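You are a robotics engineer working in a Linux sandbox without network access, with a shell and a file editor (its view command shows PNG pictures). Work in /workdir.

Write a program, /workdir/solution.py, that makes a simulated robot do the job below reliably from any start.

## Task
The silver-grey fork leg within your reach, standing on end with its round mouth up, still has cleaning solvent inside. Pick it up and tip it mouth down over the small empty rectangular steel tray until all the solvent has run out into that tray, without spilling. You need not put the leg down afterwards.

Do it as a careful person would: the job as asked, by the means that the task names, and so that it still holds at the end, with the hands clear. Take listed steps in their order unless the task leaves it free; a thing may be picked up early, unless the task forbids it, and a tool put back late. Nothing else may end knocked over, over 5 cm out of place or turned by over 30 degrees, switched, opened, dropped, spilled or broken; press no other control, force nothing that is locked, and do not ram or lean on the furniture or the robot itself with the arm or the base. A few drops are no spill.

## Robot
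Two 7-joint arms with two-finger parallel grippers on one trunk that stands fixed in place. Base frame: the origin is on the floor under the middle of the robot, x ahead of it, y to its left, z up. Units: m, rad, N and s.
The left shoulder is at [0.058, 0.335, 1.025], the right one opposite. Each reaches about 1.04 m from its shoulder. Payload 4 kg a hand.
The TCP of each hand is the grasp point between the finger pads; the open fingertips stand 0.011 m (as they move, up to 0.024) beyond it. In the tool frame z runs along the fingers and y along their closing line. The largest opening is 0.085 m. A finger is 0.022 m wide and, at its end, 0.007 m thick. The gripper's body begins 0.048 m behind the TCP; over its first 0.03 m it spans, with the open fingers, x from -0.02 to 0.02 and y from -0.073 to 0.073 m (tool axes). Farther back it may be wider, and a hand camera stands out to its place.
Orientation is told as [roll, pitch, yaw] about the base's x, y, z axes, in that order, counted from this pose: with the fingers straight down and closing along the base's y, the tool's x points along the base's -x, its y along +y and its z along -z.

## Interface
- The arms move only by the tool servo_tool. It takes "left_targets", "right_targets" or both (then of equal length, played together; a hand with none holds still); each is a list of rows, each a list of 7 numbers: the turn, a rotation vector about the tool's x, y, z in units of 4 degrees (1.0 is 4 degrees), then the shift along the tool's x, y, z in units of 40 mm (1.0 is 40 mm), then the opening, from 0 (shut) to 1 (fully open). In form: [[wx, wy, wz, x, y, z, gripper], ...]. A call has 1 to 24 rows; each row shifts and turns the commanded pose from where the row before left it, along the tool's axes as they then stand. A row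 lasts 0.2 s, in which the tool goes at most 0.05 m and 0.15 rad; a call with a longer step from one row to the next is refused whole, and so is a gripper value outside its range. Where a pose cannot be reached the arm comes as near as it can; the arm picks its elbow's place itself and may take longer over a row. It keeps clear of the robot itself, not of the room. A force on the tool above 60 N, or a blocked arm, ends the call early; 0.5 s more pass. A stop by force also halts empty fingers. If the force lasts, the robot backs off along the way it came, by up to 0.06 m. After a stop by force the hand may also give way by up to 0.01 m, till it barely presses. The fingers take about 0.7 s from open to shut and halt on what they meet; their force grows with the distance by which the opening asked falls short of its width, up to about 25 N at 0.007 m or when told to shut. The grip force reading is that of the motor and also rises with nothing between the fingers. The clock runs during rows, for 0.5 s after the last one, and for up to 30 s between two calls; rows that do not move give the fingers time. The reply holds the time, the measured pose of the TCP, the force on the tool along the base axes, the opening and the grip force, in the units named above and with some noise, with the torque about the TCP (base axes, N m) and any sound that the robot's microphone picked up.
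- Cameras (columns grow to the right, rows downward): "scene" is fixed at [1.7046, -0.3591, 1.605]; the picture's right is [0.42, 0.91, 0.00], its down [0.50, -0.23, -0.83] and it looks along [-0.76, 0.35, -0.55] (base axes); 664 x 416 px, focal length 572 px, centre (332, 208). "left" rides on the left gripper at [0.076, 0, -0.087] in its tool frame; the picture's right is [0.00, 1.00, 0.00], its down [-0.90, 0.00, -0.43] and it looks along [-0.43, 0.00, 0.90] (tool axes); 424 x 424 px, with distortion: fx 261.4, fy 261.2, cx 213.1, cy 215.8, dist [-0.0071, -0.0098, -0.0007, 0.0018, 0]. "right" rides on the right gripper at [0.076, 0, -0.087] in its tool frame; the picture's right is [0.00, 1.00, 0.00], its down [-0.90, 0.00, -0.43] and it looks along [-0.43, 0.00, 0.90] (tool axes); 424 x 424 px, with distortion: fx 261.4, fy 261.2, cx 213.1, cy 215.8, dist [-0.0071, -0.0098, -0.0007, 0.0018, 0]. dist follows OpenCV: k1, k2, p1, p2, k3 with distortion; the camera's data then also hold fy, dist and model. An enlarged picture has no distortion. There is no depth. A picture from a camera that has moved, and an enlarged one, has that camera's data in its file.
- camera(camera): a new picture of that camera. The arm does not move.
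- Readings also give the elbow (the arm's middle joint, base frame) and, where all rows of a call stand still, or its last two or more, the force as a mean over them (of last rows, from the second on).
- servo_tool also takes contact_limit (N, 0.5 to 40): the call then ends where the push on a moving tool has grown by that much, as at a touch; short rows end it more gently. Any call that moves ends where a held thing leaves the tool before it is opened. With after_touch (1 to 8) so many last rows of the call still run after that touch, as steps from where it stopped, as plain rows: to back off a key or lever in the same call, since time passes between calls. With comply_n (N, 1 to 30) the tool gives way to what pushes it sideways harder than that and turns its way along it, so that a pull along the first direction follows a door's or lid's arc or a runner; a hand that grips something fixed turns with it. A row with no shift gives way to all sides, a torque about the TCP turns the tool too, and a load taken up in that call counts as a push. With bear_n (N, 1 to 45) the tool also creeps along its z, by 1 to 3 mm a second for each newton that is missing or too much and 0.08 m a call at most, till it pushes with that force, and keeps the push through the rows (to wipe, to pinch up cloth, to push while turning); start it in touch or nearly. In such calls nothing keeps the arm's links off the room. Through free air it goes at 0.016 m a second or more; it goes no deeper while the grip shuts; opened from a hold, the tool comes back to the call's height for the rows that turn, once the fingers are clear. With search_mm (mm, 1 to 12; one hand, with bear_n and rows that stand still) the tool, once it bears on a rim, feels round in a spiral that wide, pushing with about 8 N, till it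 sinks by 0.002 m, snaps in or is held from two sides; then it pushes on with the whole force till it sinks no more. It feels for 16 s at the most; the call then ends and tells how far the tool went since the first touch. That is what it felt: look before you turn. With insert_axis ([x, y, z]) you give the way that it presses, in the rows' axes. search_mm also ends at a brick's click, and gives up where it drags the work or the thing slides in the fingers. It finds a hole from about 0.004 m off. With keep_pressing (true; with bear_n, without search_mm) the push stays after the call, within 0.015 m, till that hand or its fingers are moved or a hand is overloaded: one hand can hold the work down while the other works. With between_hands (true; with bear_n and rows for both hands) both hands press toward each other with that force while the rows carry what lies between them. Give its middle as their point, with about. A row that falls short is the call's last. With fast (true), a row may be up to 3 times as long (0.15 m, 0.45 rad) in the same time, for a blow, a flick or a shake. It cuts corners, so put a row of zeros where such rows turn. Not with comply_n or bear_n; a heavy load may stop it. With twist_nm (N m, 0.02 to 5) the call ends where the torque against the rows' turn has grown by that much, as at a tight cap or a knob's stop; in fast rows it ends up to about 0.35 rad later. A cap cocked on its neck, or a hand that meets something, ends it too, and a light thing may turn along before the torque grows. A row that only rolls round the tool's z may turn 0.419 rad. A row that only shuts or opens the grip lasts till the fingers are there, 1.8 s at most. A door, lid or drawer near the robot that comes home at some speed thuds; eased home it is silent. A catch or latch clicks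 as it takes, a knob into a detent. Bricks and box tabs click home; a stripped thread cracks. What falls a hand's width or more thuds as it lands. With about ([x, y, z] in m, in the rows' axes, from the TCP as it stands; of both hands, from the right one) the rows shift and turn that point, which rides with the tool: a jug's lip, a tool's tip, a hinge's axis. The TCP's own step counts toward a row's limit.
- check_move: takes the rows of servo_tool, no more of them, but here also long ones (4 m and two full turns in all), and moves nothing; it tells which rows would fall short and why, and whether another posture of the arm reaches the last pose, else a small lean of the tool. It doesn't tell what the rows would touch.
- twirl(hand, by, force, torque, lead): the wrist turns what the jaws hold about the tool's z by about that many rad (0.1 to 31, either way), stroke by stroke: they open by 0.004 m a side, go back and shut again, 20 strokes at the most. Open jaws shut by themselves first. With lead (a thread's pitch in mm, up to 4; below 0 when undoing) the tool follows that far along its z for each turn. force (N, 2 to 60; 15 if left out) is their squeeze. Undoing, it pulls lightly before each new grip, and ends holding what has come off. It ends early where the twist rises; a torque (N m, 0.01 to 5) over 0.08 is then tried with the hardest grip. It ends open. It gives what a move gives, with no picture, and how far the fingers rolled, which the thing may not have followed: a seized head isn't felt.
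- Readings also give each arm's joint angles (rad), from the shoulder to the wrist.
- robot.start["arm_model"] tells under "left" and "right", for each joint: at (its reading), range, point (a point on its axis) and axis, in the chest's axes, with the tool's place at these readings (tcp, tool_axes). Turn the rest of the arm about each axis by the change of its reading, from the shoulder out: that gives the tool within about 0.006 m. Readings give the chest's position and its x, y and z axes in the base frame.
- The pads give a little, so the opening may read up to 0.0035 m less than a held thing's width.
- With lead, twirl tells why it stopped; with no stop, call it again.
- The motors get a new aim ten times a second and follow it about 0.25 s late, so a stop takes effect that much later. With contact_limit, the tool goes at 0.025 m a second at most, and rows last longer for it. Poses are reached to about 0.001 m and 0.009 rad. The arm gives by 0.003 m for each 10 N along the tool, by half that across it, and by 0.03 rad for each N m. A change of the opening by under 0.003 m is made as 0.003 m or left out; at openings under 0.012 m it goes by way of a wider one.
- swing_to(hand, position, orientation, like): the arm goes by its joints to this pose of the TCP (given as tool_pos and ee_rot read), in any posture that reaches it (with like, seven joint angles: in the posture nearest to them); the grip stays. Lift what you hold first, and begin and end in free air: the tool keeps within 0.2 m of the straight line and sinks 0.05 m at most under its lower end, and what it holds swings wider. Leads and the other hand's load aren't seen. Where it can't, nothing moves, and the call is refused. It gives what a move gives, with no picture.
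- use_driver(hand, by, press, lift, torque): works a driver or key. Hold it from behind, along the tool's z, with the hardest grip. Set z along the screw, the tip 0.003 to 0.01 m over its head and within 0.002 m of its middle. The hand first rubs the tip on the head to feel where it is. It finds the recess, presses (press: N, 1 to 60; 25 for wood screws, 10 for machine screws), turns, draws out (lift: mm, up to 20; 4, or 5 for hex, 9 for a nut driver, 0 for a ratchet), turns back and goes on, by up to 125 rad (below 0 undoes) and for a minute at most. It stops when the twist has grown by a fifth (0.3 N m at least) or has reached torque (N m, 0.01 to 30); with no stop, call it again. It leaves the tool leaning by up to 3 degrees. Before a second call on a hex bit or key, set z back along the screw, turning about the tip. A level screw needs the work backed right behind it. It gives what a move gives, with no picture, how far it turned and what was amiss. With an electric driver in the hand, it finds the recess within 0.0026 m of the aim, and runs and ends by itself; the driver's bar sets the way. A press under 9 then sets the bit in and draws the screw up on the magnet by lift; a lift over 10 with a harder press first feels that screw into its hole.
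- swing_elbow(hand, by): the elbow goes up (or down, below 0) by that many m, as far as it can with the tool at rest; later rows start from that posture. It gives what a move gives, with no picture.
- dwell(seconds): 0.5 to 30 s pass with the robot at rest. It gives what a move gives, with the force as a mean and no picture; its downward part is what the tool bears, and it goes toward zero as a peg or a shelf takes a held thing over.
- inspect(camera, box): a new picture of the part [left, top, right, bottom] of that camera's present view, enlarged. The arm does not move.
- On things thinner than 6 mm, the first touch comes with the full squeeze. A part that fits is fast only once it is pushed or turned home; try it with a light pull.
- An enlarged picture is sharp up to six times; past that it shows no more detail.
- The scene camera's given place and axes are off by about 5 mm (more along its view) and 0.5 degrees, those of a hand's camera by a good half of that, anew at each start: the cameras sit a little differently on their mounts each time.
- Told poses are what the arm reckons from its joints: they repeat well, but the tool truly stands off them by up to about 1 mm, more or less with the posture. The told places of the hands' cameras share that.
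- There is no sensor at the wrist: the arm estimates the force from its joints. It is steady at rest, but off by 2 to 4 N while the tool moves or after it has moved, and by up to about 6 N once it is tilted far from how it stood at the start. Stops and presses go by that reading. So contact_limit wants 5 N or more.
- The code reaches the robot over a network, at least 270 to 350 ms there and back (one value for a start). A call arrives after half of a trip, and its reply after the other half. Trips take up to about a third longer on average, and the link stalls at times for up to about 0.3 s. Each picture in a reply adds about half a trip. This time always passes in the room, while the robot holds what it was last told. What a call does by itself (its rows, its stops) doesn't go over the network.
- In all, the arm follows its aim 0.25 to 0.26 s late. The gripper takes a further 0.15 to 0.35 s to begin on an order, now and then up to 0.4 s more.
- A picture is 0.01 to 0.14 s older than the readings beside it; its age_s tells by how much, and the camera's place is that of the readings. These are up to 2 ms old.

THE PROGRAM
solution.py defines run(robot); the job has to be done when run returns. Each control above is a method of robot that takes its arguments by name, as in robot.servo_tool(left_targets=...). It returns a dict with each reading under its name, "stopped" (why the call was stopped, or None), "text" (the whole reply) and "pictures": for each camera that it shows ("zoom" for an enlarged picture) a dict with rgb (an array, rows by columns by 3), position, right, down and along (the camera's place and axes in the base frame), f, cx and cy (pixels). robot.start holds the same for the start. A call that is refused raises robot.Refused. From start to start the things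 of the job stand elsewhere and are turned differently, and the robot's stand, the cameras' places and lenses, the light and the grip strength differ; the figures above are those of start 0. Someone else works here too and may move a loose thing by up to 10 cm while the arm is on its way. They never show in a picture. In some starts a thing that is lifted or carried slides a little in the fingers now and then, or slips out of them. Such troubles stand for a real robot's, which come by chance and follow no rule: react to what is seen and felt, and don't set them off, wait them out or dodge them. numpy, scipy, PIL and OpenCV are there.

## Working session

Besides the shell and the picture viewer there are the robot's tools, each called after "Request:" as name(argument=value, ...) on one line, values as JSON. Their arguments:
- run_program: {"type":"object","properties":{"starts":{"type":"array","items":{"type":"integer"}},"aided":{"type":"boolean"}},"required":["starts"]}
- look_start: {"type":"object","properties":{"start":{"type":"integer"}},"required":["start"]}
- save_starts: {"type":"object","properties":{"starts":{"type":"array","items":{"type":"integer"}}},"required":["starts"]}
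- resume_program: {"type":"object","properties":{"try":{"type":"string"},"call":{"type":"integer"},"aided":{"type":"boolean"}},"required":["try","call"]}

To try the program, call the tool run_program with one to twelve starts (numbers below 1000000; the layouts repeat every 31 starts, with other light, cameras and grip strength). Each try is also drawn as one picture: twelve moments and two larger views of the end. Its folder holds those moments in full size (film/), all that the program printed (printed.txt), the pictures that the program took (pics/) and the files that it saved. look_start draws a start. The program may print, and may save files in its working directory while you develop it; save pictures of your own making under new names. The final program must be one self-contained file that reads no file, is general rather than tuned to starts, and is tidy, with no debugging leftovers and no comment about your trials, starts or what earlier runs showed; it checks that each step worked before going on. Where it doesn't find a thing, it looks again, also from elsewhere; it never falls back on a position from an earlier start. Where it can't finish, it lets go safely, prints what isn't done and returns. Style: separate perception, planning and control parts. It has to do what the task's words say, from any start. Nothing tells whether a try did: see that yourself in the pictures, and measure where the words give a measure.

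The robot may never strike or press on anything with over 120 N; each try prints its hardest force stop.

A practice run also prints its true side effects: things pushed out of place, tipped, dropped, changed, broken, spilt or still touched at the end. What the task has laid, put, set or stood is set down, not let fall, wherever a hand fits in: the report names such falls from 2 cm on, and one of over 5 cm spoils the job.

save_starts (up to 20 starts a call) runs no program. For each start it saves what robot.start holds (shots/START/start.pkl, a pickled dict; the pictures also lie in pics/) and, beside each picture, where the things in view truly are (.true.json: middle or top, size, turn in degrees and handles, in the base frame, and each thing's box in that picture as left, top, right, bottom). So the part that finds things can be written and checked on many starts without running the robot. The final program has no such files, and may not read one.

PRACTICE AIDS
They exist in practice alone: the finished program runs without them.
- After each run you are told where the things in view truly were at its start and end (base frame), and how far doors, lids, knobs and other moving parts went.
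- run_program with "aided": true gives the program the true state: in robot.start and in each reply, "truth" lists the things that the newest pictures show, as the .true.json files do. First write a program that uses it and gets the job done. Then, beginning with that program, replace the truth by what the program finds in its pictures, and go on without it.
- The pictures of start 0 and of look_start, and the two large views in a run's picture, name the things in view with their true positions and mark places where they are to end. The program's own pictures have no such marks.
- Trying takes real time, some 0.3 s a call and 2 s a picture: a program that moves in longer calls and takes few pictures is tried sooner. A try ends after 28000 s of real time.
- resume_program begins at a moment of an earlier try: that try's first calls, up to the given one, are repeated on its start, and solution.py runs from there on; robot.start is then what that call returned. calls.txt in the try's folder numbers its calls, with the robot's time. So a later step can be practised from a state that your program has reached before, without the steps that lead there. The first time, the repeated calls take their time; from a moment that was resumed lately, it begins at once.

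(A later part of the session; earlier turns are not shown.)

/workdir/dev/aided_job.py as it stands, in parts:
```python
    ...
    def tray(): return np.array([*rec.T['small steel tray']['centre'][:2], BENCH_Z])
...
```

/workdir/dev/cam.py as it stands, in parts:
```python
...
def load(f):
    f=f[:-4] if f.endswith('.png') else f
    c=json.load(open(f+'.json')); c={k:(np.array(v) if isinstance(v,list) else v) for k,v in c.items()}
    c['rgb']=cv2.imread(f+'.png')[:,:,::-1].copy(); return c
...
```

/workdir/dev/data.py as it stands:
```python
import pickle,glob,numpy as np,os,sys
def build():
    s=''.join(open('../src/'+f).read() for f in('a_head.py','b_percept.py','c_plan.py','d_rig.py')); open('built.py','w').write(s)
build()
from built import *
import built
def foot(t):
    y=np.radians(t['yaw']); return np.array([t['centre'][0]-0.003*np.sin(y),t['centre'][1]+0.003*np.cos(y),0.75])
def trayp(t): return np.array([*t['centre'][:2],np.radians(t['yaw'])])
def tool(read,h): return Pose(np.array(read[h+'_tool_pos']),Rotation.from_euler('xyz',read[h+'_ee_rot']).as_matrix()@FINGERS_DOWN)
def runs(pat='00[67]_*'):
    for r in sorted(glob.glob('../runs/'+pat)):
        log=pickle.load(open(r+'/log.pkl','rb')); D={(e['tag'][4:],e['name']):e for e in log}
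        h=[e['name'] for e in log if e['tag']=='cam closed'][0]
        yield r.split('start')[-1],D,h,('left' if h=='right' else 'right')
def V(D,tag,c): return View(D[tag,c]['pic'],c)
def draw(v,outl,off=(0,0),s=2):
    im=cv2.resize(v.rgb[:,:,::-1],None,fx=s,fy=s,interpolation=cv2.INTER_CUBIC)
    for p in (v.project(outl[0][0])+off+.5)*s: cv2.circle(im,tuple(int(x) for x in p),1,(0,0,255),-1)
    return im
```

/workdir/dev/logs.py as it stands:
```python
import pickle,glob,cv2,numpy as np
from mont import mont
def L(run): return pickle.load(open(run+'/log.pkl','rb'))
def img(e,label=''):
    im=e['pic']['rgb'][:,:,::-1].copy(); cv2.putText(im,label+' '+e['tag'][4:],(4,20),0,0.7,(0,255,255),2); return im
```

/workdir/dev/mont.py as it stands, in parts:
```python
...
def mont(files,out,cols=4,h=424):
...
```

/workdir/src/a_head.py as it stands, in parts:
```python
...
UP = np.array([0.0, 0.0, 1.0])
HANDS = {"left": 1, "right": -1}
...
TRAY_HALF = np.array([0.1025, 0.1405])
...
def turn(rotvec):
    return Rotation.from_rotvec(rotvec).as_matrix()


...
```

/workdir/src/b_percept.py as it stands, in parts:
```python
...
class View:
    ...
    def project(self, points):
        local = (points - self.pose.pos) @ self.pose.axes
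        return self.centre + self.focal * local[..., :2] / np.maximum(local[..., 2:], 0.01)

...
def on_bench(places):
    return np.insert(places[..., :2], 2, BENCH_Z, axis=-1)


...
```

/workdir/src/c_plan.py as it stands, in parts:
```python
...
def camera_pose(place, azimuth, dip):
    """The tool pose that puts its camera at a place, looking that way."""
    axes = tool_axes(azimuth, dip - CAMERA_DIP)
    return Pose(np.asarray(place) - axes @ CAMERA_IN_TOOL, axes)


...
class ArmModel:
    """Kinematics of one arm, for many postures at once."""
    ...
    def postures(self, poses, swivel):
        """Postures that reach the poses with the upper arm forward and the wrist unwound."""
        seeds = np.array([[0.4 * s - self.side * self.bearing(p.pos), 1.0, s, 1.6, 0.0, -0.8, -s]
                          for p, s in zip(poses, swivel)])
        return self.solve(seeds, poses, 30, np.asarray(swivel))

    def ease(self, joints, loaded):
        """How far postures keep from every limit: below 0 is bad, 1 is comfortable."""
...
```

```bash
cd /workdir/dev; cat > lines.py <<'EOF'
import pickle,sys,numpy as np
np.set_printoptions(precision=2,suppress=True,linewidth=220)
r=sys.argv[1]; a,b=int(sys.argv[2]),int(sys.argv[3])
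Ls=pickle.load(open('../runs/'+r+'/lines.pkl','rb'))
for i,l in list(enumerate(Ls))[a:b]:
    if l['call'] in('camera','inspect') and not(len(sys.argv)>4): continue
    R=l['read']; t=l['truth'].get('fork leg',{})
    print(i,l['call'],l['tag'],'t%.0f'%R['time_s'],'L',R['left_tool_pos'],'R',R['right_tool_pos'],'op %.3f %.3f'%(R['left_opening'],R['right_opening']),t.get('centre'),t.get('tilt'),l['stopped'] or '',' '.join(l['extra'])[:150])
EOF
python lines.py 008_start4 0 170 | cut -c1-260 | head -70; grep -n -i -B1 -A1 refus ../runs/008_start4/calls.txt | cut -c1-300 | head -30
```

```text
0 start start t0 L [0.3046, 0.5784, 1.1269] R [0.4414, -0.1309, 1.1022] op 0.085 0.085 [0.726, 0.232, 0.912] 0  
1 servo_tool survey t1 L [0.3041, 0.5781, 1.2139] R [0.4414, -0.1309, 1.1022] op 0.085 0.085 [0.726, 0.232, 0.912] 0  
2 servo_tool survey t3 L [0.3045, 0.5783, 1.2135] R [0.4415, -0.1311, 1.2139] op 0.085 0.085 [0.726, 0.232, 0.912] 0  
3 swing_to survey t14 L [0.5852, 0.5083, 1.2314] R [0.4416, -0.1311, 1.214] op 0.085 0.085 [0.726, 0.232, 0.912] 0  
4 swing_to survey t28 L [0.585, 0.5084, 1.2314] R [0.585, -0.5083, 1.232] op 0.085 0.085 [0.726, 0.232, 0.912] 0  
8 swing_to approach t46 L [0.585, 0.5084, 1.2315] R [0.6151, 0.1348, 1.214] op 0.085 0.085 [0.726, 0.232, 0.912] 0  
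12 servo_tool approach t52 L [0.5851, 0.5084, 1.2314] R [0.6155, 0.1355, 0.9469] op 0.085 0.085 [0.726, 0.232, 0.912] 0  
16 servo_tool approach t56 L [0.585, 0.5084, 1.2314] R [0.6753, 0.1861, 0.9458] op 0.085 0.085 [0.726, 0.232, 0.912] 0  
20 servo_tool approach t61 L [0.5851, 0.5084, 1.2314] R [0.7289, 0.2324, 0.9453] op 0.085 0.085 [0.726, 0.232, 0.912] 0  
24 servo_tool pick_up t66 L [0.585, 0.5084, 1.2314] R [0.729, 0.2325, 0.9456] op 0.085 0.036 [0.727, 0.232, 0.912] 0  
25 servo_tool pick_up t69 L [0.5852, 0.5084, 1.2314] R [0.7061, 0.2117, 1.0352] op 0.085 0.036 [0.704, 0.211, 1.001] 1  
29 servo_tool start t76 L [0.5852, 0.5084, 1.2314] R [0.82, -0.2047, 1.038] op 0.085 0.036 [0.818, -0.204, 1.0] 0  
35 servo_tool start t82 L [0.5852, 0.5083, 1.2314] R [0.8189, -0.2925, 0.9777] op 0.085 0.036 [0.816, -0.319, 0.951] 45  
41 servo_tool start t87 L [0.5852, 0.5083, 1.2314] R [0.82, -0.3239, 0.9056] op 0.085 0.036 [0.818, -0.359, 0.892] 70  
47 servo_tool start t93 L [0.5852, 0.5083, 1.2314] R [0.8205, -0.3323, 0.8658] op 0.085 0.036 [0.818, -0.37, 0.862] 84  
53 servo_tool start t99 L [0.5852, 0.5082, 1.2314] R [0.8201, -0.333, 0.891] op 0.085 0.036 [0.818, -0.37, 0.894] 96  
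59 servo_tool start t104 L [0.5852, 0.5082, 1.2314] R [0.8191, -0.3156, 0.9228] op 0.085 0.036 [0.816, -0.346, 0.939] 120  
65 servo_tool start t110 L [0.5852, 0.5082, 1.2314] R [0.8189, -0.2595, 0.9652] op 0.085 0.036 [0.816, -0.275, 0.996] 155  
69 servo_tool put_back t117 L [0.5852, 0.5083, 1.2314] R [0.8178, -0.318, 0.9352] op 0.085 0.036 [0.814, -0.351, 0.915] 60  
70 servo_tool put_back t121 L [0.5852, 0.5083, 1.2314] R [0.8203, -0.2043, 1.0301] op 0.085 0.036 [0.817, -0.204, 0.991] 1  
71 servo_tool put_back t127 L [0.5852, 0.5084, 1.2314] R [0.7193, 0.1665, 1.0324] op 0.085 0.036 [0.716, 0.165, 0.99] 1  
72 servo_tool put_back t129 L [0.5852, 0.5084, 1.2314] R [0.7288, 0.2319, 0.9661] op 0.085 0.036 [0.726, 0.23, 0.924] 1  
73 servo_tool put_back t132 L [0.5851, 0.5084, 1.2314] R [0.7297, 0.2318, 0.955] op 0.085 0.036 [0.727, 0.23, 0.912] 1 stopped in row 10 (right hand): the force on the tool changed by as much as was asked; the commanded pose now lies on the row's line, as far 
74 servo_tool withdraw t134 L [0.585, 0.5084, 1.2315] R [0.7292, 0.2316, 0.9549] op 0.085 0.085 [0.731, 0.232, 0.912] 0  
75 servo_tool withdraw t136 L [0.5851, 0.5084, 1.2314] R [0.6157, 0.1341, 0.9544] op 0.085 0.085 [0.73, 0.232, 0.912] 0  
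76 servo_tool survey t139 L [0.585, 0.5084, 1.2315] R [0.6158, 0.1339, 1.2122] op 0.085 0.085 [0.73, 0.232, 0.912] 0  
77 swing_to survey t142 L [0.4918, 0.403, 1.2902] R [0.616, 0.1341, 1.2121] op 0.085 0.085 [0.73, 0.232, 0.912] 0  
78 swing_to survey t152 L [0.4919, 0.403, 1.2904] R [0.4924, -0.4025, 1.2905] op 0.085 0.085 [0.73, 0.232, 0.912] 0  
82 swing_to approach t170 L [0.4919, 0.4031, 1.2904] R [0.6195, 0.1362, 1.2145] op 0.085 0.085 [0.73, 0.232, 0.912] 0  
86 servo_tool approach t175 L [0.4918, 0.403, 1.2904] R [0.6168, 0.1379, 0.9467] op 0.085 0.085 [0.73, 0.232, 0.912] 0  
90 servo_tool approach t178 L [0.4919, 0.4032, 1.2904] R [0.6813, 0.1878, 0.9462] op 0.085 0.085 [0.73, 0.232, 0.912] 0  
94 servo_tool approach t182 L [0.4919, 0.403, 1.2904] R [0.7335, 0.2331, 0.9461] op 0.085 0.085 [0.73, 0.232, 0.912] 0  
98 servo_tool pick_up t186 L [0.4919, 0.4031, 1.2904] R [0.7331, 0.2335, 0.9462] op 0.085 0.036 [0.73, 0.232, 0.912] 0  
99 servo_tool pick_up t189 L [0.4923, 0.4031, 1.2902] R [0.7108, 0.2146, 1.0346] op 0.085 0.036 [0.699, 0.206, 0.986] 13  
103 servo_tool start t196 L [0.4923, 0.403, 1.2902] R [0.7875, -0.2018, 1.0534] op 0.085 0.036 [0.773, -0.202, 1.005] 14  
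109 servo_tool start t201 L [0.4923, 0.403, 1.2902] R [0.7843, -0.281, 0.986] op 0.085 0.036 [0.769, -0.314, 0.951] 46  
115 servo_tool start t207 L [0.4923, 0.403, 1.2902] R [0.7847, -0.3058, 0.9104] op 0.085 0.036 [0.769, -0.35, 0.893] 70  
121 servo_tool start t213 L [0.4922, 0.403, 1.2902] R [0.7854, -0.3155, 0.869] op 0.085 0.036 [0.77, -0.363, 0.863] 84  
127 servo_tool start t219 L [0.4923, 0.403, 1.2902] R [0.7846, -0.3166, 0.8879] op 0.085 0.036 [0.769, -0.364, 0.892] 96  
133 servo_tool start t224 L [0.4923, 0.4029, 1.2902] R [0.7842, -0.2998, 0.9155] op 0.085 0.036 [0.768, -0.341, 0.939] 119  
139 servo_tool start t230 L [0.4923, 0.4029, 1.2902] R [0.786, -0.2496, 0.9505] op 0.085 0.036 [0.771, -0.27, 0.993] 151  
143 servo_tool put_back t238 L [0.4923, 0.403, 1.2902] R [0.785, -0.3016, 0.9433] op 0.085 0.036 [0.769, -0.343, 0.919] 61  
144 servo_tool put_back t241 L [0.4923, 0.403, 1.2902] R [0.7868, -0.2028, 1.0464] op 0.085 0.036 [0.772, -0.202, 0.998] 14  
145 servo_tool put_back t247 L [0.4923, 0.403, 1.2902] R [0.7178, 0.1685, 1.0397] op 0.085 0.036 [0.707, 0.162, 0.988] 9  
146 servo_tool put_back t249 L [0.4922, 0.403, 1.2902] R [0.7321, 0.2349, 0.9807] op 0.085 0.036 [0.723, 0.229, 0.929] 8  
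147 servo_tool put_back t252 L [0.4921, 0.4031, 1.2902] R [0.7346, 0.234, 0.9656] op 0.085 0.036 [0.726, 0.228, 0.914] 8 stopped in row 12 (right hand): the force on the tool changed by as much as was asked; the commanded pose now lies on the row's line, as fa
148 servo_tool withdraw t254 L [0.4921, 0.4031, 1.2902] R [0.7336, 0.2339, 0.965] op 0.085 0.085 [0.731, 0.209, 0.913] 8  
149 servo_tool withdraw t257 L [0.4921, 0.403, 1.2903] R [0.6225, 0.1401, 0.9294] op 0.085 0.085 [0.144, 0.244, 0.048] 93  heard: thud, thud
150 servo_tool survey t260 L [0.4921, 0.403, 1.2903] R [0.6225, 0.1397, 1.2148] op 0.085 0.085 [0.146, 0.345, 0.022] 89  
151 swing_to survey t262 L [0.5854, 0.508, 1.2314] R [0.622, 0.1397, 1.2145] op 0.085 0.085 [0.146, 0.345, 0.022] 89  
152 swing_to survey t272 L [0.5849, 0.5082, 1.2317] R [0.5842, -0.5082, 1.2319] op 0.085 0.085 [0.146, 0.345, 0.022] 89  
156 swing_to survey t280 L [0.4925, 0.403, 1.29] R [0.5851, -0.5081, 1.232] op 0.085 0.085 [0.146, 0.345, 0.022] 89  
157 swing_to survey t283 L [0.4926, 0.403, 1.2902] R [0.4922, -0.4027, 1.2903] op 0.085 0.085 [0.146, 0.345, 0.022] 89  
```

View /workdir/runs/008_start4/film.png

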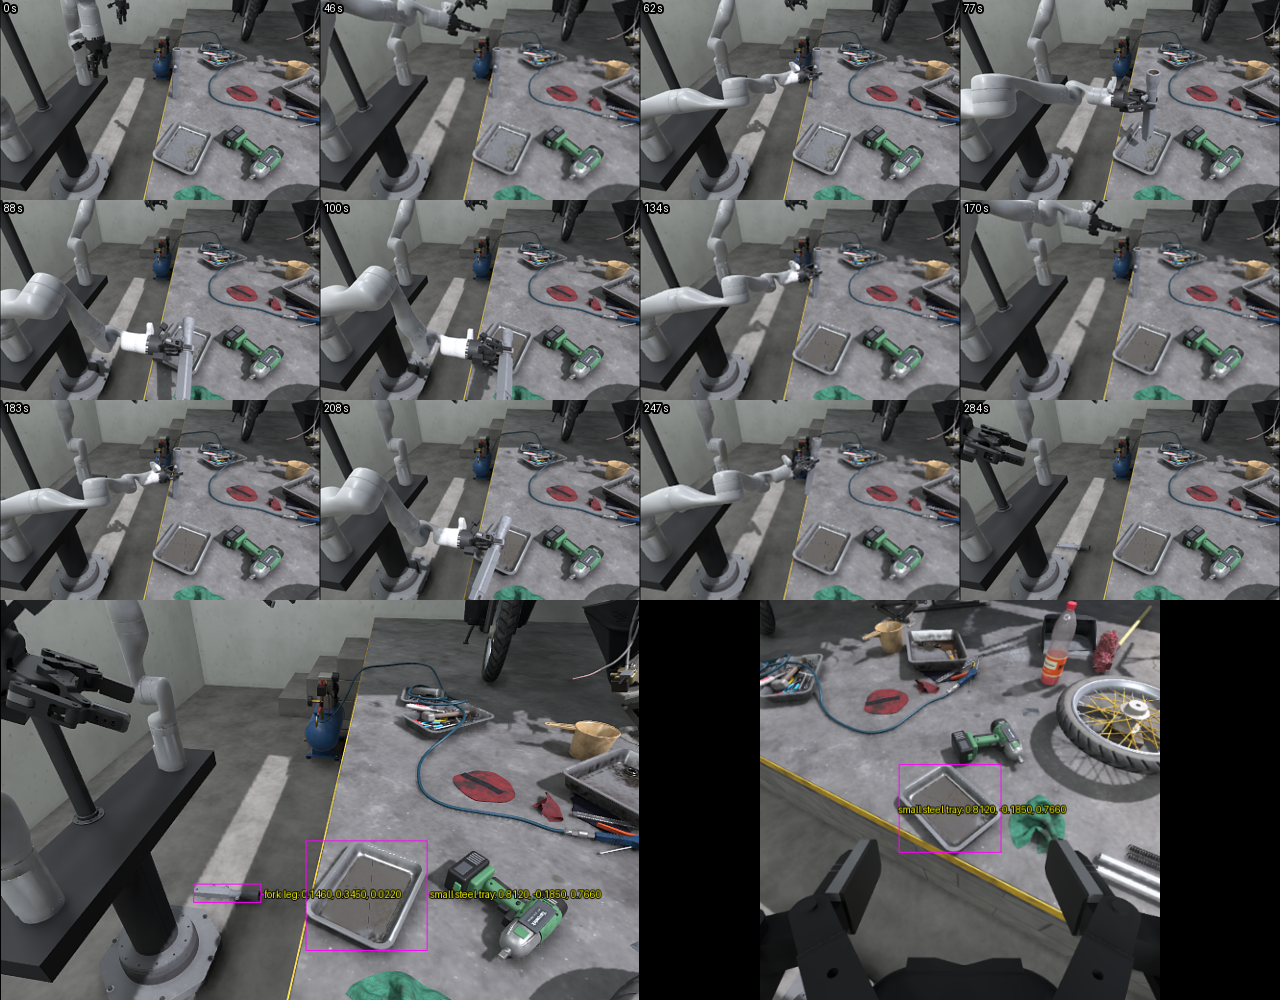

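```bash
cd /workdir/dev; cat > notes.py <<'EOF'
import pickle,sys,glob
from data import *
np.set_printoptions(precision=2,suppress=True,linewidth=220)
def show(r):
    N=pickle.load(open(r+'/notes.pkl','rb')); best={}; print(r)
    for n in N:
        if n['step']=='refine':
            if n['model'] not in best or n['score']>best[n['model']]['score']: best[n['model']]=n
        elif n['step'] in('survey','check_leg','track'):
            T=n['truth']; s=' %-9s'%n['step']
            for m,b in best.items():
                if m=='standing_leg': s+=' leg %s %s'%(np.round((b['values']-foot(T['fork leg'])[:2])*1e3) if T else b['values'],b['support'])
                elif m=='standing_tray': s+=' tray %s %s'%(np.round((b['values']-trayp(T['small steel tray']))[:2]*1e3) if T else b['values'],b['support'])
                else:
                    s+=' seat %s %s'%(np.round(b['values']*[1e3,1e3,57.3]),b['support'])
                    if T: P=tool(n['read'],n['hand']); s+=' true c %s tilt %d'%(np.round(P.axes.T@(np.array(T['fork leg']['centre'])-P.pos)*1e3),T['fork leg']['tilt'])
            print(s); best={}
if __name__=='__main__':
    for a in sys.argv[1:]: show('../runs/'+a)
EOF
python notes.py 008_start4 008_start9; python -c "
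from logs import *
log=L('../runs/008_start4')
mont([img(e,e['name'][0]) for e in log if e['tag']=='cam track155'][:3]+[img(e,e['name'][0]) for e in L('../runs/008_start9') if e['tag']=='cam check_leg'][:12][-3:],'../pics/m1.png',3,420)
"
```

```text
../runs/008_start4
 survey    leg [3. 3.] [0.75 0.57 0.52] tray [ 4. -3.] [0.51 0.73 0.77]
 check_leg leg [3. 3.] [0.54 0.75 0.51]
 check_leg leg [1. 1.] [0.49 0.76 0.53]
 check_leg leg [2. 1.] [0.63 0.75 0.48]
 check_leg leg [3. 2.] [0.41 0.69 0.46]
 track     seat [ 3.  2. -1.] [0.27 0.64 0.52] true c [-34.  -1.  -2.] tilt 1 tray [ 9. -4.] [0.27 0.77]
 track     seat [ 2.  1. -0.] [0.39 0.59 0.52] true c [-39.  -1.  -2.] tilt 0 tray [ 2. -5.] [0.53 0.65]
 track     seat [-0.  0. -1.] [0.4  0.46 0.44] true c [-38.   0.  -2.] tilt 45 tray [ 1. -3.] [0.55 0.5 ]
 track     seat [-1.  1. -1.] [0.5  0.37 0.41] true c [-38.  -1.  -1.] tilt 70 tray [ 2. -1.] [0.54 0.38]
 track     seat [-2. -0. -1.] [0.47 0.44 0.43] true c [-37.  -0.  -2.] tilt 84 tray [ 2. -2.] [0.55 0.4 ]
 track     seat [-2. -0. -0.] [0.47 0.48 0.39] true c [-37.  -1.  -2.] tilt 96 tray [4. 0.] [0.66 0.5 ]
 track     seat [-5. -0.  0.] [0.34 0.5  0.26] true c [-34.  -1.  -2.] tilt 120 tray [ 1. -4.] [0.66 0.58]
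 track     seat [-2.  1.  0.] [0.4  0.23 0.15] true c [-34.  -1.  -2.] tilt 155 tray [ 1. -3.] [0.62 0.54]
 survey   
 survey    leg [4. 4.] [0.69 0.52 0.5 ] tray [ 1. -1.] [0.72 0.77 0.77]
 check_leg leg [4. 5.] [0.55 0.7  0.49]
 check_leg leg [6. 4.] [0.48 0.69 0.5 ]
 check_leg leg [3. 3.] [0.59 0.68 0.48]
 check_leg leg [3. 4.] [0.4  0.62 0.45]
 track     seat [15.  1. 13.] [0.49 0.49 0.44] true c [-49.  -0. -14.] tilt 13 tray [ 1. -2.] [0.44 0.77]
 track     seat [10.  0. 13.] [0.43 0.42 0.53] true c [-48.  -1. -14.] tilt 14 tray [-1. -1.] [0.61 0.63]
 track     seat [13.  1. 13.] [0.42 0.39 0.4 ] true c [-48.  -1. -15.] tilt 46 tray [-1. -2.] [0.67 0.52]
 track     seat [11. -1. 13.] [0.54 0.43 0.47] true c [-47.  -0. -15.] tilt 70 tray [0. 9.] [0.64 0.48]
 track     seat [ 9. -1. 14.] [0.58 0.53 0.48] true c [-48.  -1. -15.] tilt 84 tray [ 0. -1.] [0.62 0.45]
 track     seat [10. -1. 14.] [0.56 0.53 0.46] true c [-48.  -1. -15.] tilt 96 tray [-1. -3.] [0.64 0.53]
 track     seat [ 8. -1. 13.] [0.46 0.43 0.37] true c [-48.  -1. -16.] tilt 119 tray [-3. -2.] [0.64 0.58]
 track     seat [ 9. -2. 16.] [0.39 0.15 0.33] true c [-47.  -2. -16.] tilt 151 tray [-1. -4.] [0.64 0.61]
 survey    leg [424. 212.] [0.78 0.17 0.14] tray [ 4. -1.] [0.69 0.74 0.77]
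 survey   
 survey    leg [ 307. -753.] [0.   0.68 0.26] tray [ 0. -1.] [0.73 0.77 0.78]
../runs/008_start9
 survey    leg [3. 0.] [0.72 0.36 0.57] tray [-1.  4.] [0.66 0.71 0.84]
 check_leg leg [0. 1.] [0.51 0.34 0.56]
 check_leg leg [-5. -6.] [0.5  0.34 0.56]
 check_leg leg [17. 21.] [0.71 0.3  0.56]
 survey   
 survey    leg [5. 0.] [0.62 0.49 0.56] tray [-3.  4.] [0.64 0.71 0.83]
 check_leg leg [ 2. -2.] [0.56 0.47 0.57]
 check_leg leg [ 0. -2.] [0.48 0.4  0.58]
 check_leg leg [-1. -6.] [0.57 0.38 0.53]
 check_leg leg [4. 9.] [0.46 0.31 0.42]
 track     seat [9. 1. 1.] [0.37 0.25 0.43] true c [-35.  -0.   0.] tilt 0 tray [1. 4.] [0.71 0.84]
 track     seat [-2.  0.  0.] [0.33 0.44 0.41] true c [-36.  -1.   0.] tilt 0 tray [1. 3.] [0.64 0.72]
 track     seat [ 8. -3.  1.] [0.48 0.29 0.44] true c [-45.   1.  -1.] tilt 45 tray [1. 4.] [0.7 0.8]
 track     seat [17. -0.  0.] [0.53 0.35 0.52] true c [-43.   1.  -1.] tilt 70 tray [2. 3.] [0.63 0.69]
 track     seat [10.  1.  0.] [0.53 0.37 0.61] true c [-44.   0.  -1.] tilt 84 tray [1. 4.] [0.56 0.62]
 track     seat [ 8. -4. -1.] [0.5  0.44 0.61] true c [-43.   0.  -3.] tilt 95 tray [2. 4.] [0.62 0.66]
 track     seat [ 9. -2. -2.] [0.46 0.43 0.45] true c [-44.   0.  -4.] tilt 120 tray [1. 4.] [0.61 0.66]
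 track     seat [8. 3. 0.] [0.48 0.33 0.42] true c [-44.   1.  -4.] tilt 155 tray [3. 4.] [0.64 0.56]
```

View /workdir/pics/m1.png

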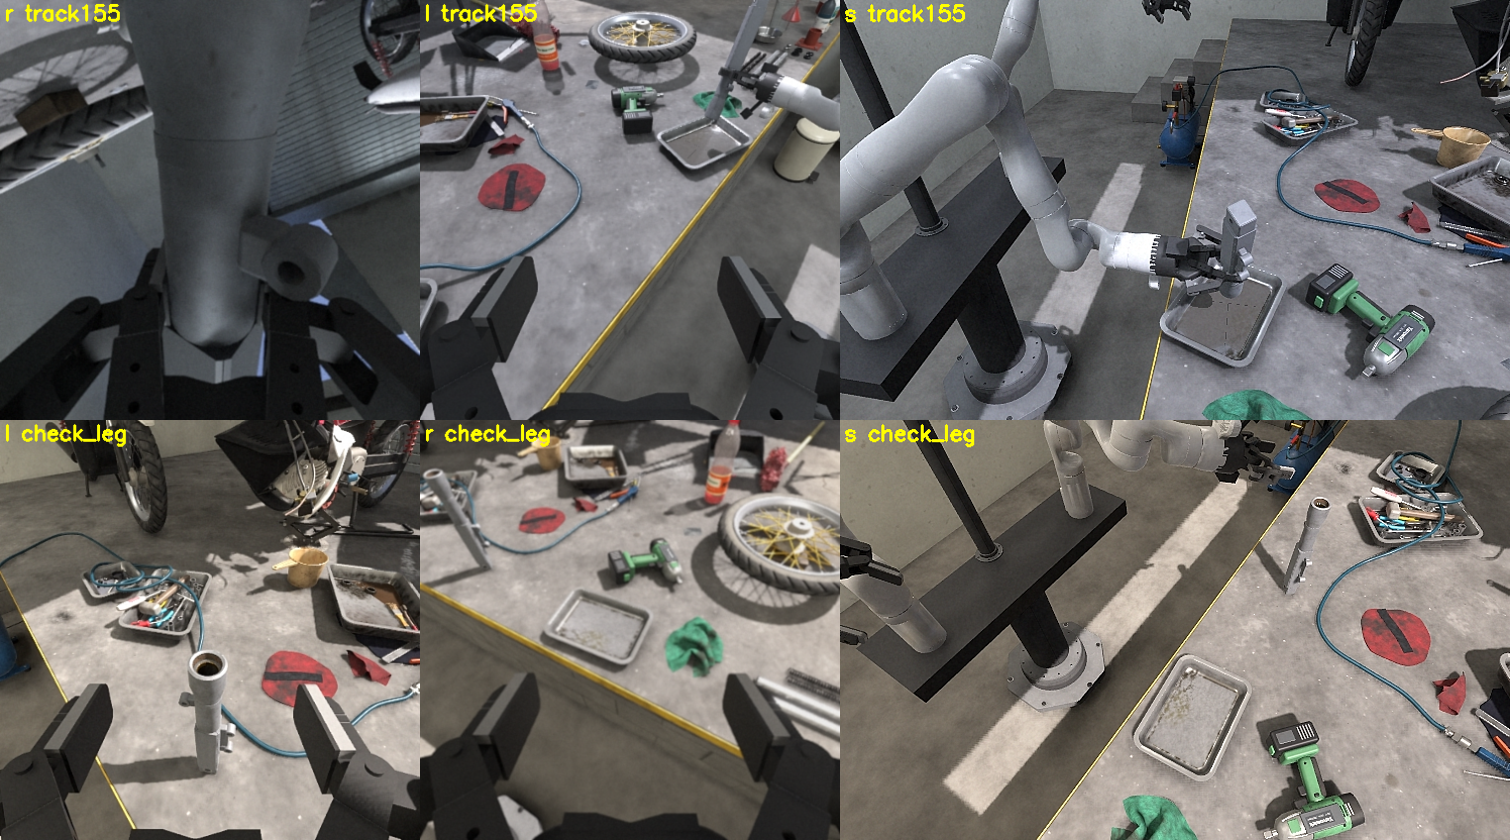

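```bash
cd /workdir/dev; python - <<'EOF'
from data import *
np.set_printoptions(precision=1,suppress=True,linewidth=220)
Ls=pickle.load(open('../runs/008_start4/lines.pkl','rb'))
for i in (98,99,103,139,143,144,145,146,147,148):
    l=Ls[i]; P=tool(l['read'],'right'); t=l['truth']['fork leg']
    print(i,'dip %.1f roll %.1f'%(np.degrees(np.arcsin(-P.axes[2,2])),np.degrees(np.arcsin(P.axes[2,1]))),P.axes.T@(np.array(t['centre'])-P.pos)*1e3,t['tilt'],t['foot_top_z'],l['read']['right_contact_force'],l['read']['right_gripper_force'])
from logs import *
ims=[]
for r in ('0','7','45'):
    log=L('../runs/008_start'+r); Z=[e for e in log if e['tag'].startswith('cam z')]
    for cam in (0,1):
        for e in Z[cam::2][2:]:
            im=e['pic']['rgb'][:,:,::-1].copy(); im=cv2.resize(im,(250,250),interpolation=cv2.INTER_AREA); cv2.putText(im,e['tag'][6:],(4,16),0,0.6,(0,255,255),2); ims.append(im)
print(Z[0]['pic']['rgb'].shape,Z[1]['pic']['rgb'].shape,{k:v for k,v in Z[0]['pic'].items() if k!='rgb'})
mont(ims,'../pics/m1.png',8,250)
EOF
```

```text
98 dip -0.0 roll -0.0 [-34.2  -0.8  -3.3] 0 [0.75, 1.074] [-1.4, -1.3, -1.6] 30.3
99 dip -0.0 roll -0.0 [-48.6  -1.  -14.6] 13 [0.818, 1.155] [-0.4, 0.2, -9.1] 30.9
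103 dip 0.2 roll 0.5 [-48.4   0.  -14.4] 14 [0.837, 1.173] [-0.5, 0.6, -9.5] 30.6
139 dip -0.1 roll 25.1 [-47.3  -0.7 -14.6] 151 [0.831, 1.155] [-0.9, -0.6, -7.8] 31.0
143 dip -0.0 roll 60.0 [-48.2  -0.2 -15.5] 61 [0.796, 1.042] [-0.4, -0.3, -8.1] 31.3
144 dip 0.0 roll 0.0 [-48.4  -0.5 -14.8] 14 [0.83, 1.166] [0.3, -0.1, -9.2] 30.8
145 dip -12.0 roll -0.7 [-48.   -0.4 -23. ] 9 [0.821, 1.155] [-0.7, -0.7, -7.6] 31.1
146 dip -13.4 roll -0.2 [-47.8  -1.2 -22.4] 8 [0.762, 1.095] [-2.2, -0.7, -7.8] 30.8
147 dip -13.4 roll -0.3 [-47.8  -0.7 -22.1] 8 [0.747, 1.08] [-1.8, -1.2, -4.3] 31.1
148 dip -13.7 roll -0.3 [-46.1  17.6 -29.9] 8 [0.748, 1.078] [-0.8, 0.0, -4.0] 0.0
(424, 424, 3) (416, 664, 3) {'position': array([0.6, 0.5, 1.3]), 'right': array([-0.8, -0.6, -0. ]), 'down': array([-0.5,  0.6, -0.6]), 'along': array([ 0.4, -0.5, -0.8]), 'f': 1139.4, 'cx': -25.2, 'cy': 505.6, 'age_s': 0.118}
```

View /workdir/pics/m1.png

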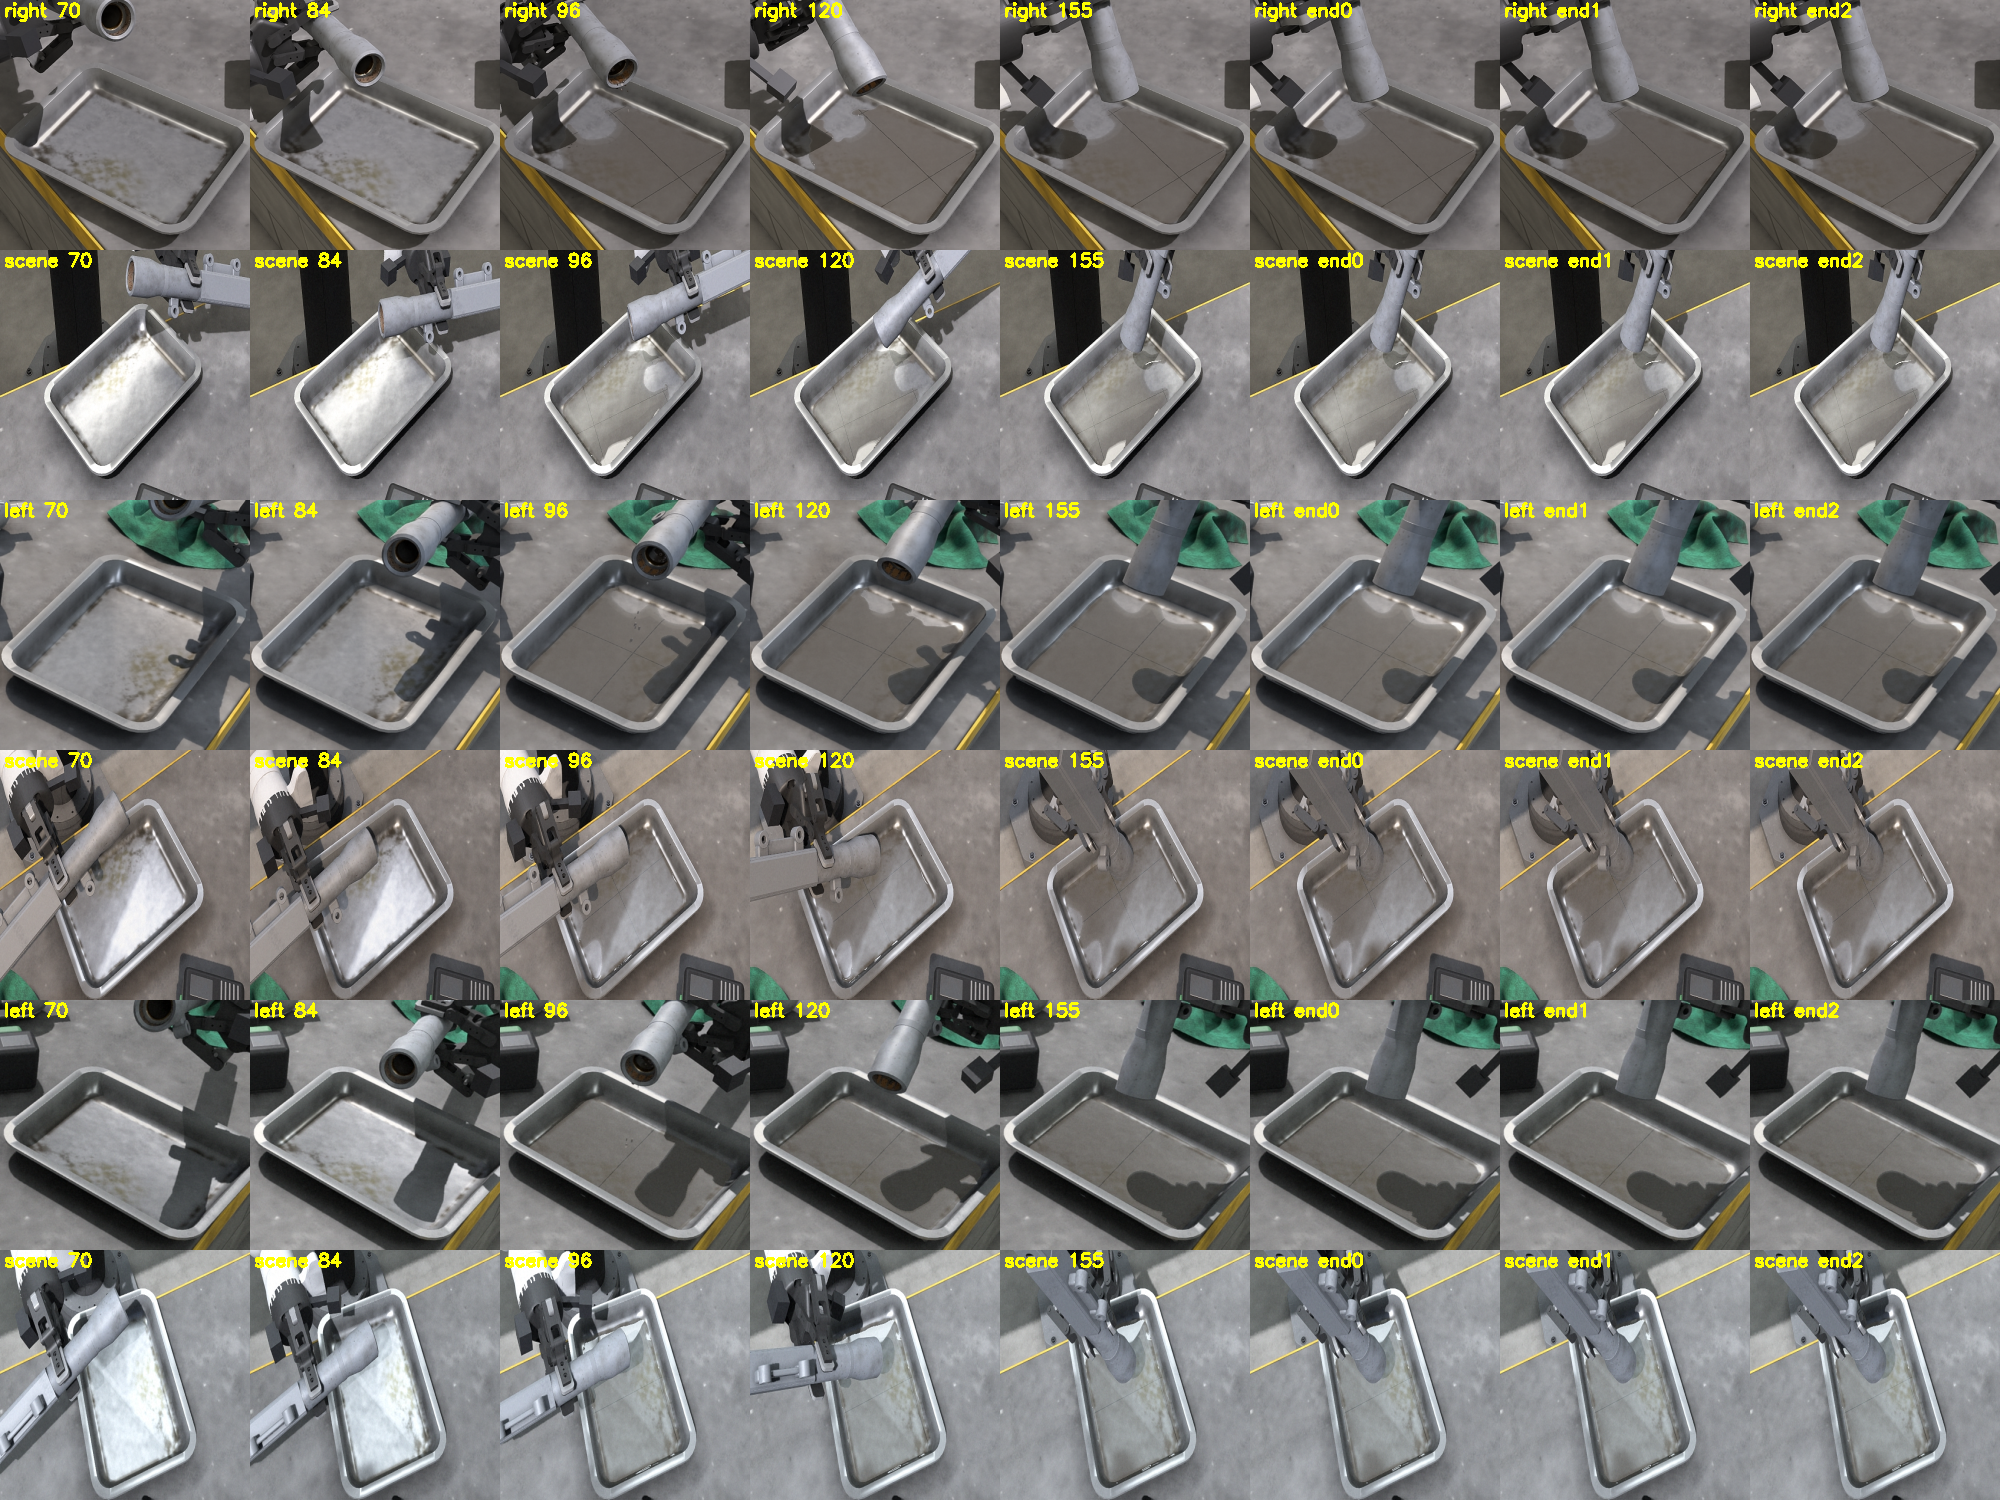

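```bash
cd /workdir/dev; cat > t7.py <<'EOF'
from data import *
np.set_printoptions(precision=2,suppress=True,linewidth=200)
def shade(view,tray):
    across,along=np.meshgrid(*np.outer(TRAY_HALF-0.035,np.linspace(-1,1,20)))
    spots=tray[:2]+np.dstack([across,along])@turn(tray[2]*UP)[:2,:2].T
    logs=np.log(view.rgb.mean(2,dtype=np.float32)+12)
    return cv2.remap(logs,view.project(on_bench(spots)).astype(np.float32),None,cv2.INTER_LINEAR)-np.median(logs)
for n,D,h,o in runs():
    tr=trayp(D['survey','scene']['truth']['small steel tray']); s='%2s%s'%(n,h[0])
    for c in (o,'scene'):
        S={t:shade(V(D,t,c),tr) for t in('survey','tilt45','tilt70','tilt84','tilt96','tilt155')}
        s+=' | '+' '.join('%5.2f'%np.median(S[t]-S['tilt45']) for t in S if t!='tilt45')+'  share '+' '.join('%4.2f'%np.mean(S[t]-S['tilt45']<-0.1) for t in ('tilt70','tilt84','tilt96','tilt155'))
        if c==o: s+=' end %.2f'%np.mean(np.abs(shade(V(D,'end',c),tr)-S['tilt155'])>0.1)
    print(s)
st=pickle.load(open('../shots/0/start.pkl','rb'))
for L_ in [(0.56,0.54,1.34,-52,54),(0.72,0.58,1.38,-75,58),(0.46,0.42,1.40,-28,56),(0.64,0.56,1.34,-62,50),(0.62,0.60,1.40,-60,56),(0.5,0.6,1.33,-50,46),(0.6,0.48,1.42,-55,62)]:
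    s=str(L_)
    for h in HANDS:
        arm=ArmModel(st,h); x,y,z,a,d=L_; g=camera_pose([x,HANDS[h]*y,z],np.radians(HANDS[h]*a),np.radians(d)); q,e=arm.postures([g],[-0.7]); s+=' %s err %.3f ease %.2f'%(q[0],e[0],arm.ease(q,False)[0])
    print(s)
EOF
python t7.py
```

```text
10l |  0.01 -0.01 -0.01 -0.17 -0.21  share 0.00 0.04 0.64 0.77 end 0.00 |  0.00 -0.05 -0.06 -0.26 -0.22  share 0.34 0.41 0.85 0.71
11r |  0.04  0.00 -0.00 -0.26 -0.30  share 0.13 0.17 0.73 0.79 end 0.00 |  0.02  0.00 -0.01 -0.30 -0.31  share 0.15 0.26 0.72 0.70
12l |  0.03  0.01  0.00 -0.22 -0.24  share 0.00 0.02 0.66 0.74 end 0.00 |  0.06  0.01  0.01 -0.22 -0.22  share 0.14 0.15 0.87 0.72
 2l |  0.02  0.00 -0.00 -0.23 -0.24  share 0.01 0.09 0.85 0.89 end 0.00 |  0.22  0.05  0.07 -0.24 -0.28  share 0.26 0.22 0.73 0.73
 3r | -0.28  0.00 -0.01 -0.23 -0.28  share 0.01 0.07 0.61 0.81 end 0.00 |  0.02 -0.01 -0.01 -0.21 -0.28  share 0.07 0.10 0.58 0.78
 9l |  0.01  0.00 -0.00 -0.21 -0.23  share 0.00 0.05 0.69 0.86 end 0.00 |  0.05  0.01  0.01 -0.22 -0.24  share 0.01 0.06 0.79 0.82
13l |  0.02 -0.00 -0.01 -0.21 -0.22  share 0.00 0.07 0.72 0.82 end 0.00 |  0.12 -0.01  0.03 -0.22 -0.20  share 0.37 0.38 0.71 0.73
14r |  0.03  0.00  0.01 -0.29 -0.36  share 0.17 0.19 0.80 0.89 end 0.00 |  0.01 -0.00 -0.01 -0.32 -0.35  share 0.17 0.18 0.76 0.87
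15l |  0.02 -0.01 -0.01 -0.19 -0.21  share 0.00 0.06 0.73 0.90 end 0.00 |  0.05 -0.02 -0.02 -0.20 -0.19  share 0.01 0.12 0.85 0.83
16l |  0.02  0.01  0.01 -0.17 -0.21  share 0.00 0.03 0.60 0.70 end 0.00 |  0.05  0.02  0.02 -0.19 -0.19  share 0.09 0.11 0.69 0.60
17l |  0.02 -0.00 -0.01 -0.22 -0.25  share 0.00 0.06 0.81 0.93 end 0.00 |  0.09  0.00  0.01 -0.21 -0.20  share 0.12 0.20 0.65 0.65
18l |  0.03 -0.01 -0.00 -0.21 -0.22  share 0.00 0.07 0.79 0.83 end 0.00 |  0.01 -0.00 -0.00 -0.27 -0.36  share 0.00 0.09 0.63 0.77
19l |  0.02  0.01  0.01 -0.21 -0.24  share 0.00 0.00 0.74 0.89 end 0.00 |  0.02  0.01  0.00 -0.23 -0.23  share 0.01 0.04 0.83 0.85
31l |  0.02  0.00  0.00 -0.22 -0.23  share 0.01 0.06 0.74 0.87 end 0.00 |  0.14  0.02  0.05 -0.23 -0.23  share 0.24 0.27 0.70 0.77
32l |  0.02  0.00  0.00 -0.21 -0.24  share 0.00 0.00 0.71 0.86 end 0.00 |  0.05  0.01  0.02 -0.23 -0.27  share 0.00 0.01 0.73 0.84
35r |  0.03  0.00  0.00 -0.31 -0.33  share 0.08 0.17 0.69 0.79 end 0.00 |  0.03  0.01  0.01 -0.29 -0.29  share 0.07 0.09 0.70 0.72
36l |  0.01 -0.01 -0.01 -0.22 -0.26  share 0.01 0.06 0.75 0.89 end 0.00 |  0.06 -0.03 -0.02 -0.27 -0.26  share 0.16 0.20 0.84 0.89
37r |  0.02  0.01 -0.01 -0.28 -0.29  share 0.06 0.15 0.81 0.87 end 0.00 |  0.02 -0.01 -0.01 -0.30 -0.36  share 0.20 0.23 0.63 0.87
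(0.56, 0.54, 1.34, -52, 54) [-1.16  0.63 -0.7   1.03  2.46 -1.51 -1.64] err 0.000 ease 1.00 [-1.16  0.63 -0.7   1.03  2.46 -1.51 -1.64] err 0.000 ease 1.00
(0.72, 0.58, 1.38, -75, 58) [-0.4   1.35 -0.7   0.03 -0.52  2.04  0.91] err 0.353 ease -7.14 [-0.4   1.35 -0.7   0.03 -0.52  2.04  0.91] err 0.353 ease -7.14
(0.46, 0.42, 1.4, -28, 56) [-1.59 -0.09 -0.7   1.63  2.05 -1.41 -1.68] err 0.000 ease -0.64 [-1.59 -0.09 -0.7   1.63  2.05 -1.41 -1.68] err 0.000 ease -0.64
(0.64, 0.56, 1.34, -62, 50) [-0.84  0.99 -0.7   0.32  2.55 -1.83 -1.82] err 0.000 ease 0.47 [-0.84  0.99 -0.7   0.32  2.55 -1.83 -1.82] err 0.000 ease 0.47
(0.62, 0.6, 1.4, -60, 56) [-0.71  1.11 -0.7   0.03 -0.53  2.04  1.04] err 0.132 ease -7.14 [-0.71  1.11 -0.7   0.03 -0.53  2.04  1.04] err 0.131 ease -7.14
(0.5, 0.6, 1.33, -50, 46) [-1.35  0.65 -0.7   1.13  2.33 -1.56 -1.48] err 0.000 ease 1.00 [-1.35  0.65 -0.7   1.14  2.33 -1.56 -1.48] err 0.000 ease 1.00
(0.6, 0.48, 1.42, -55, 62) [-0.88  0.67 -0.7   0.56 -0.49  1.74  1.16] err 0.000 ease -6.12 [-0.88  0.67 -0.7   0.56 -0.49  1.74  1.16] err 0.000 ease -6.12
```

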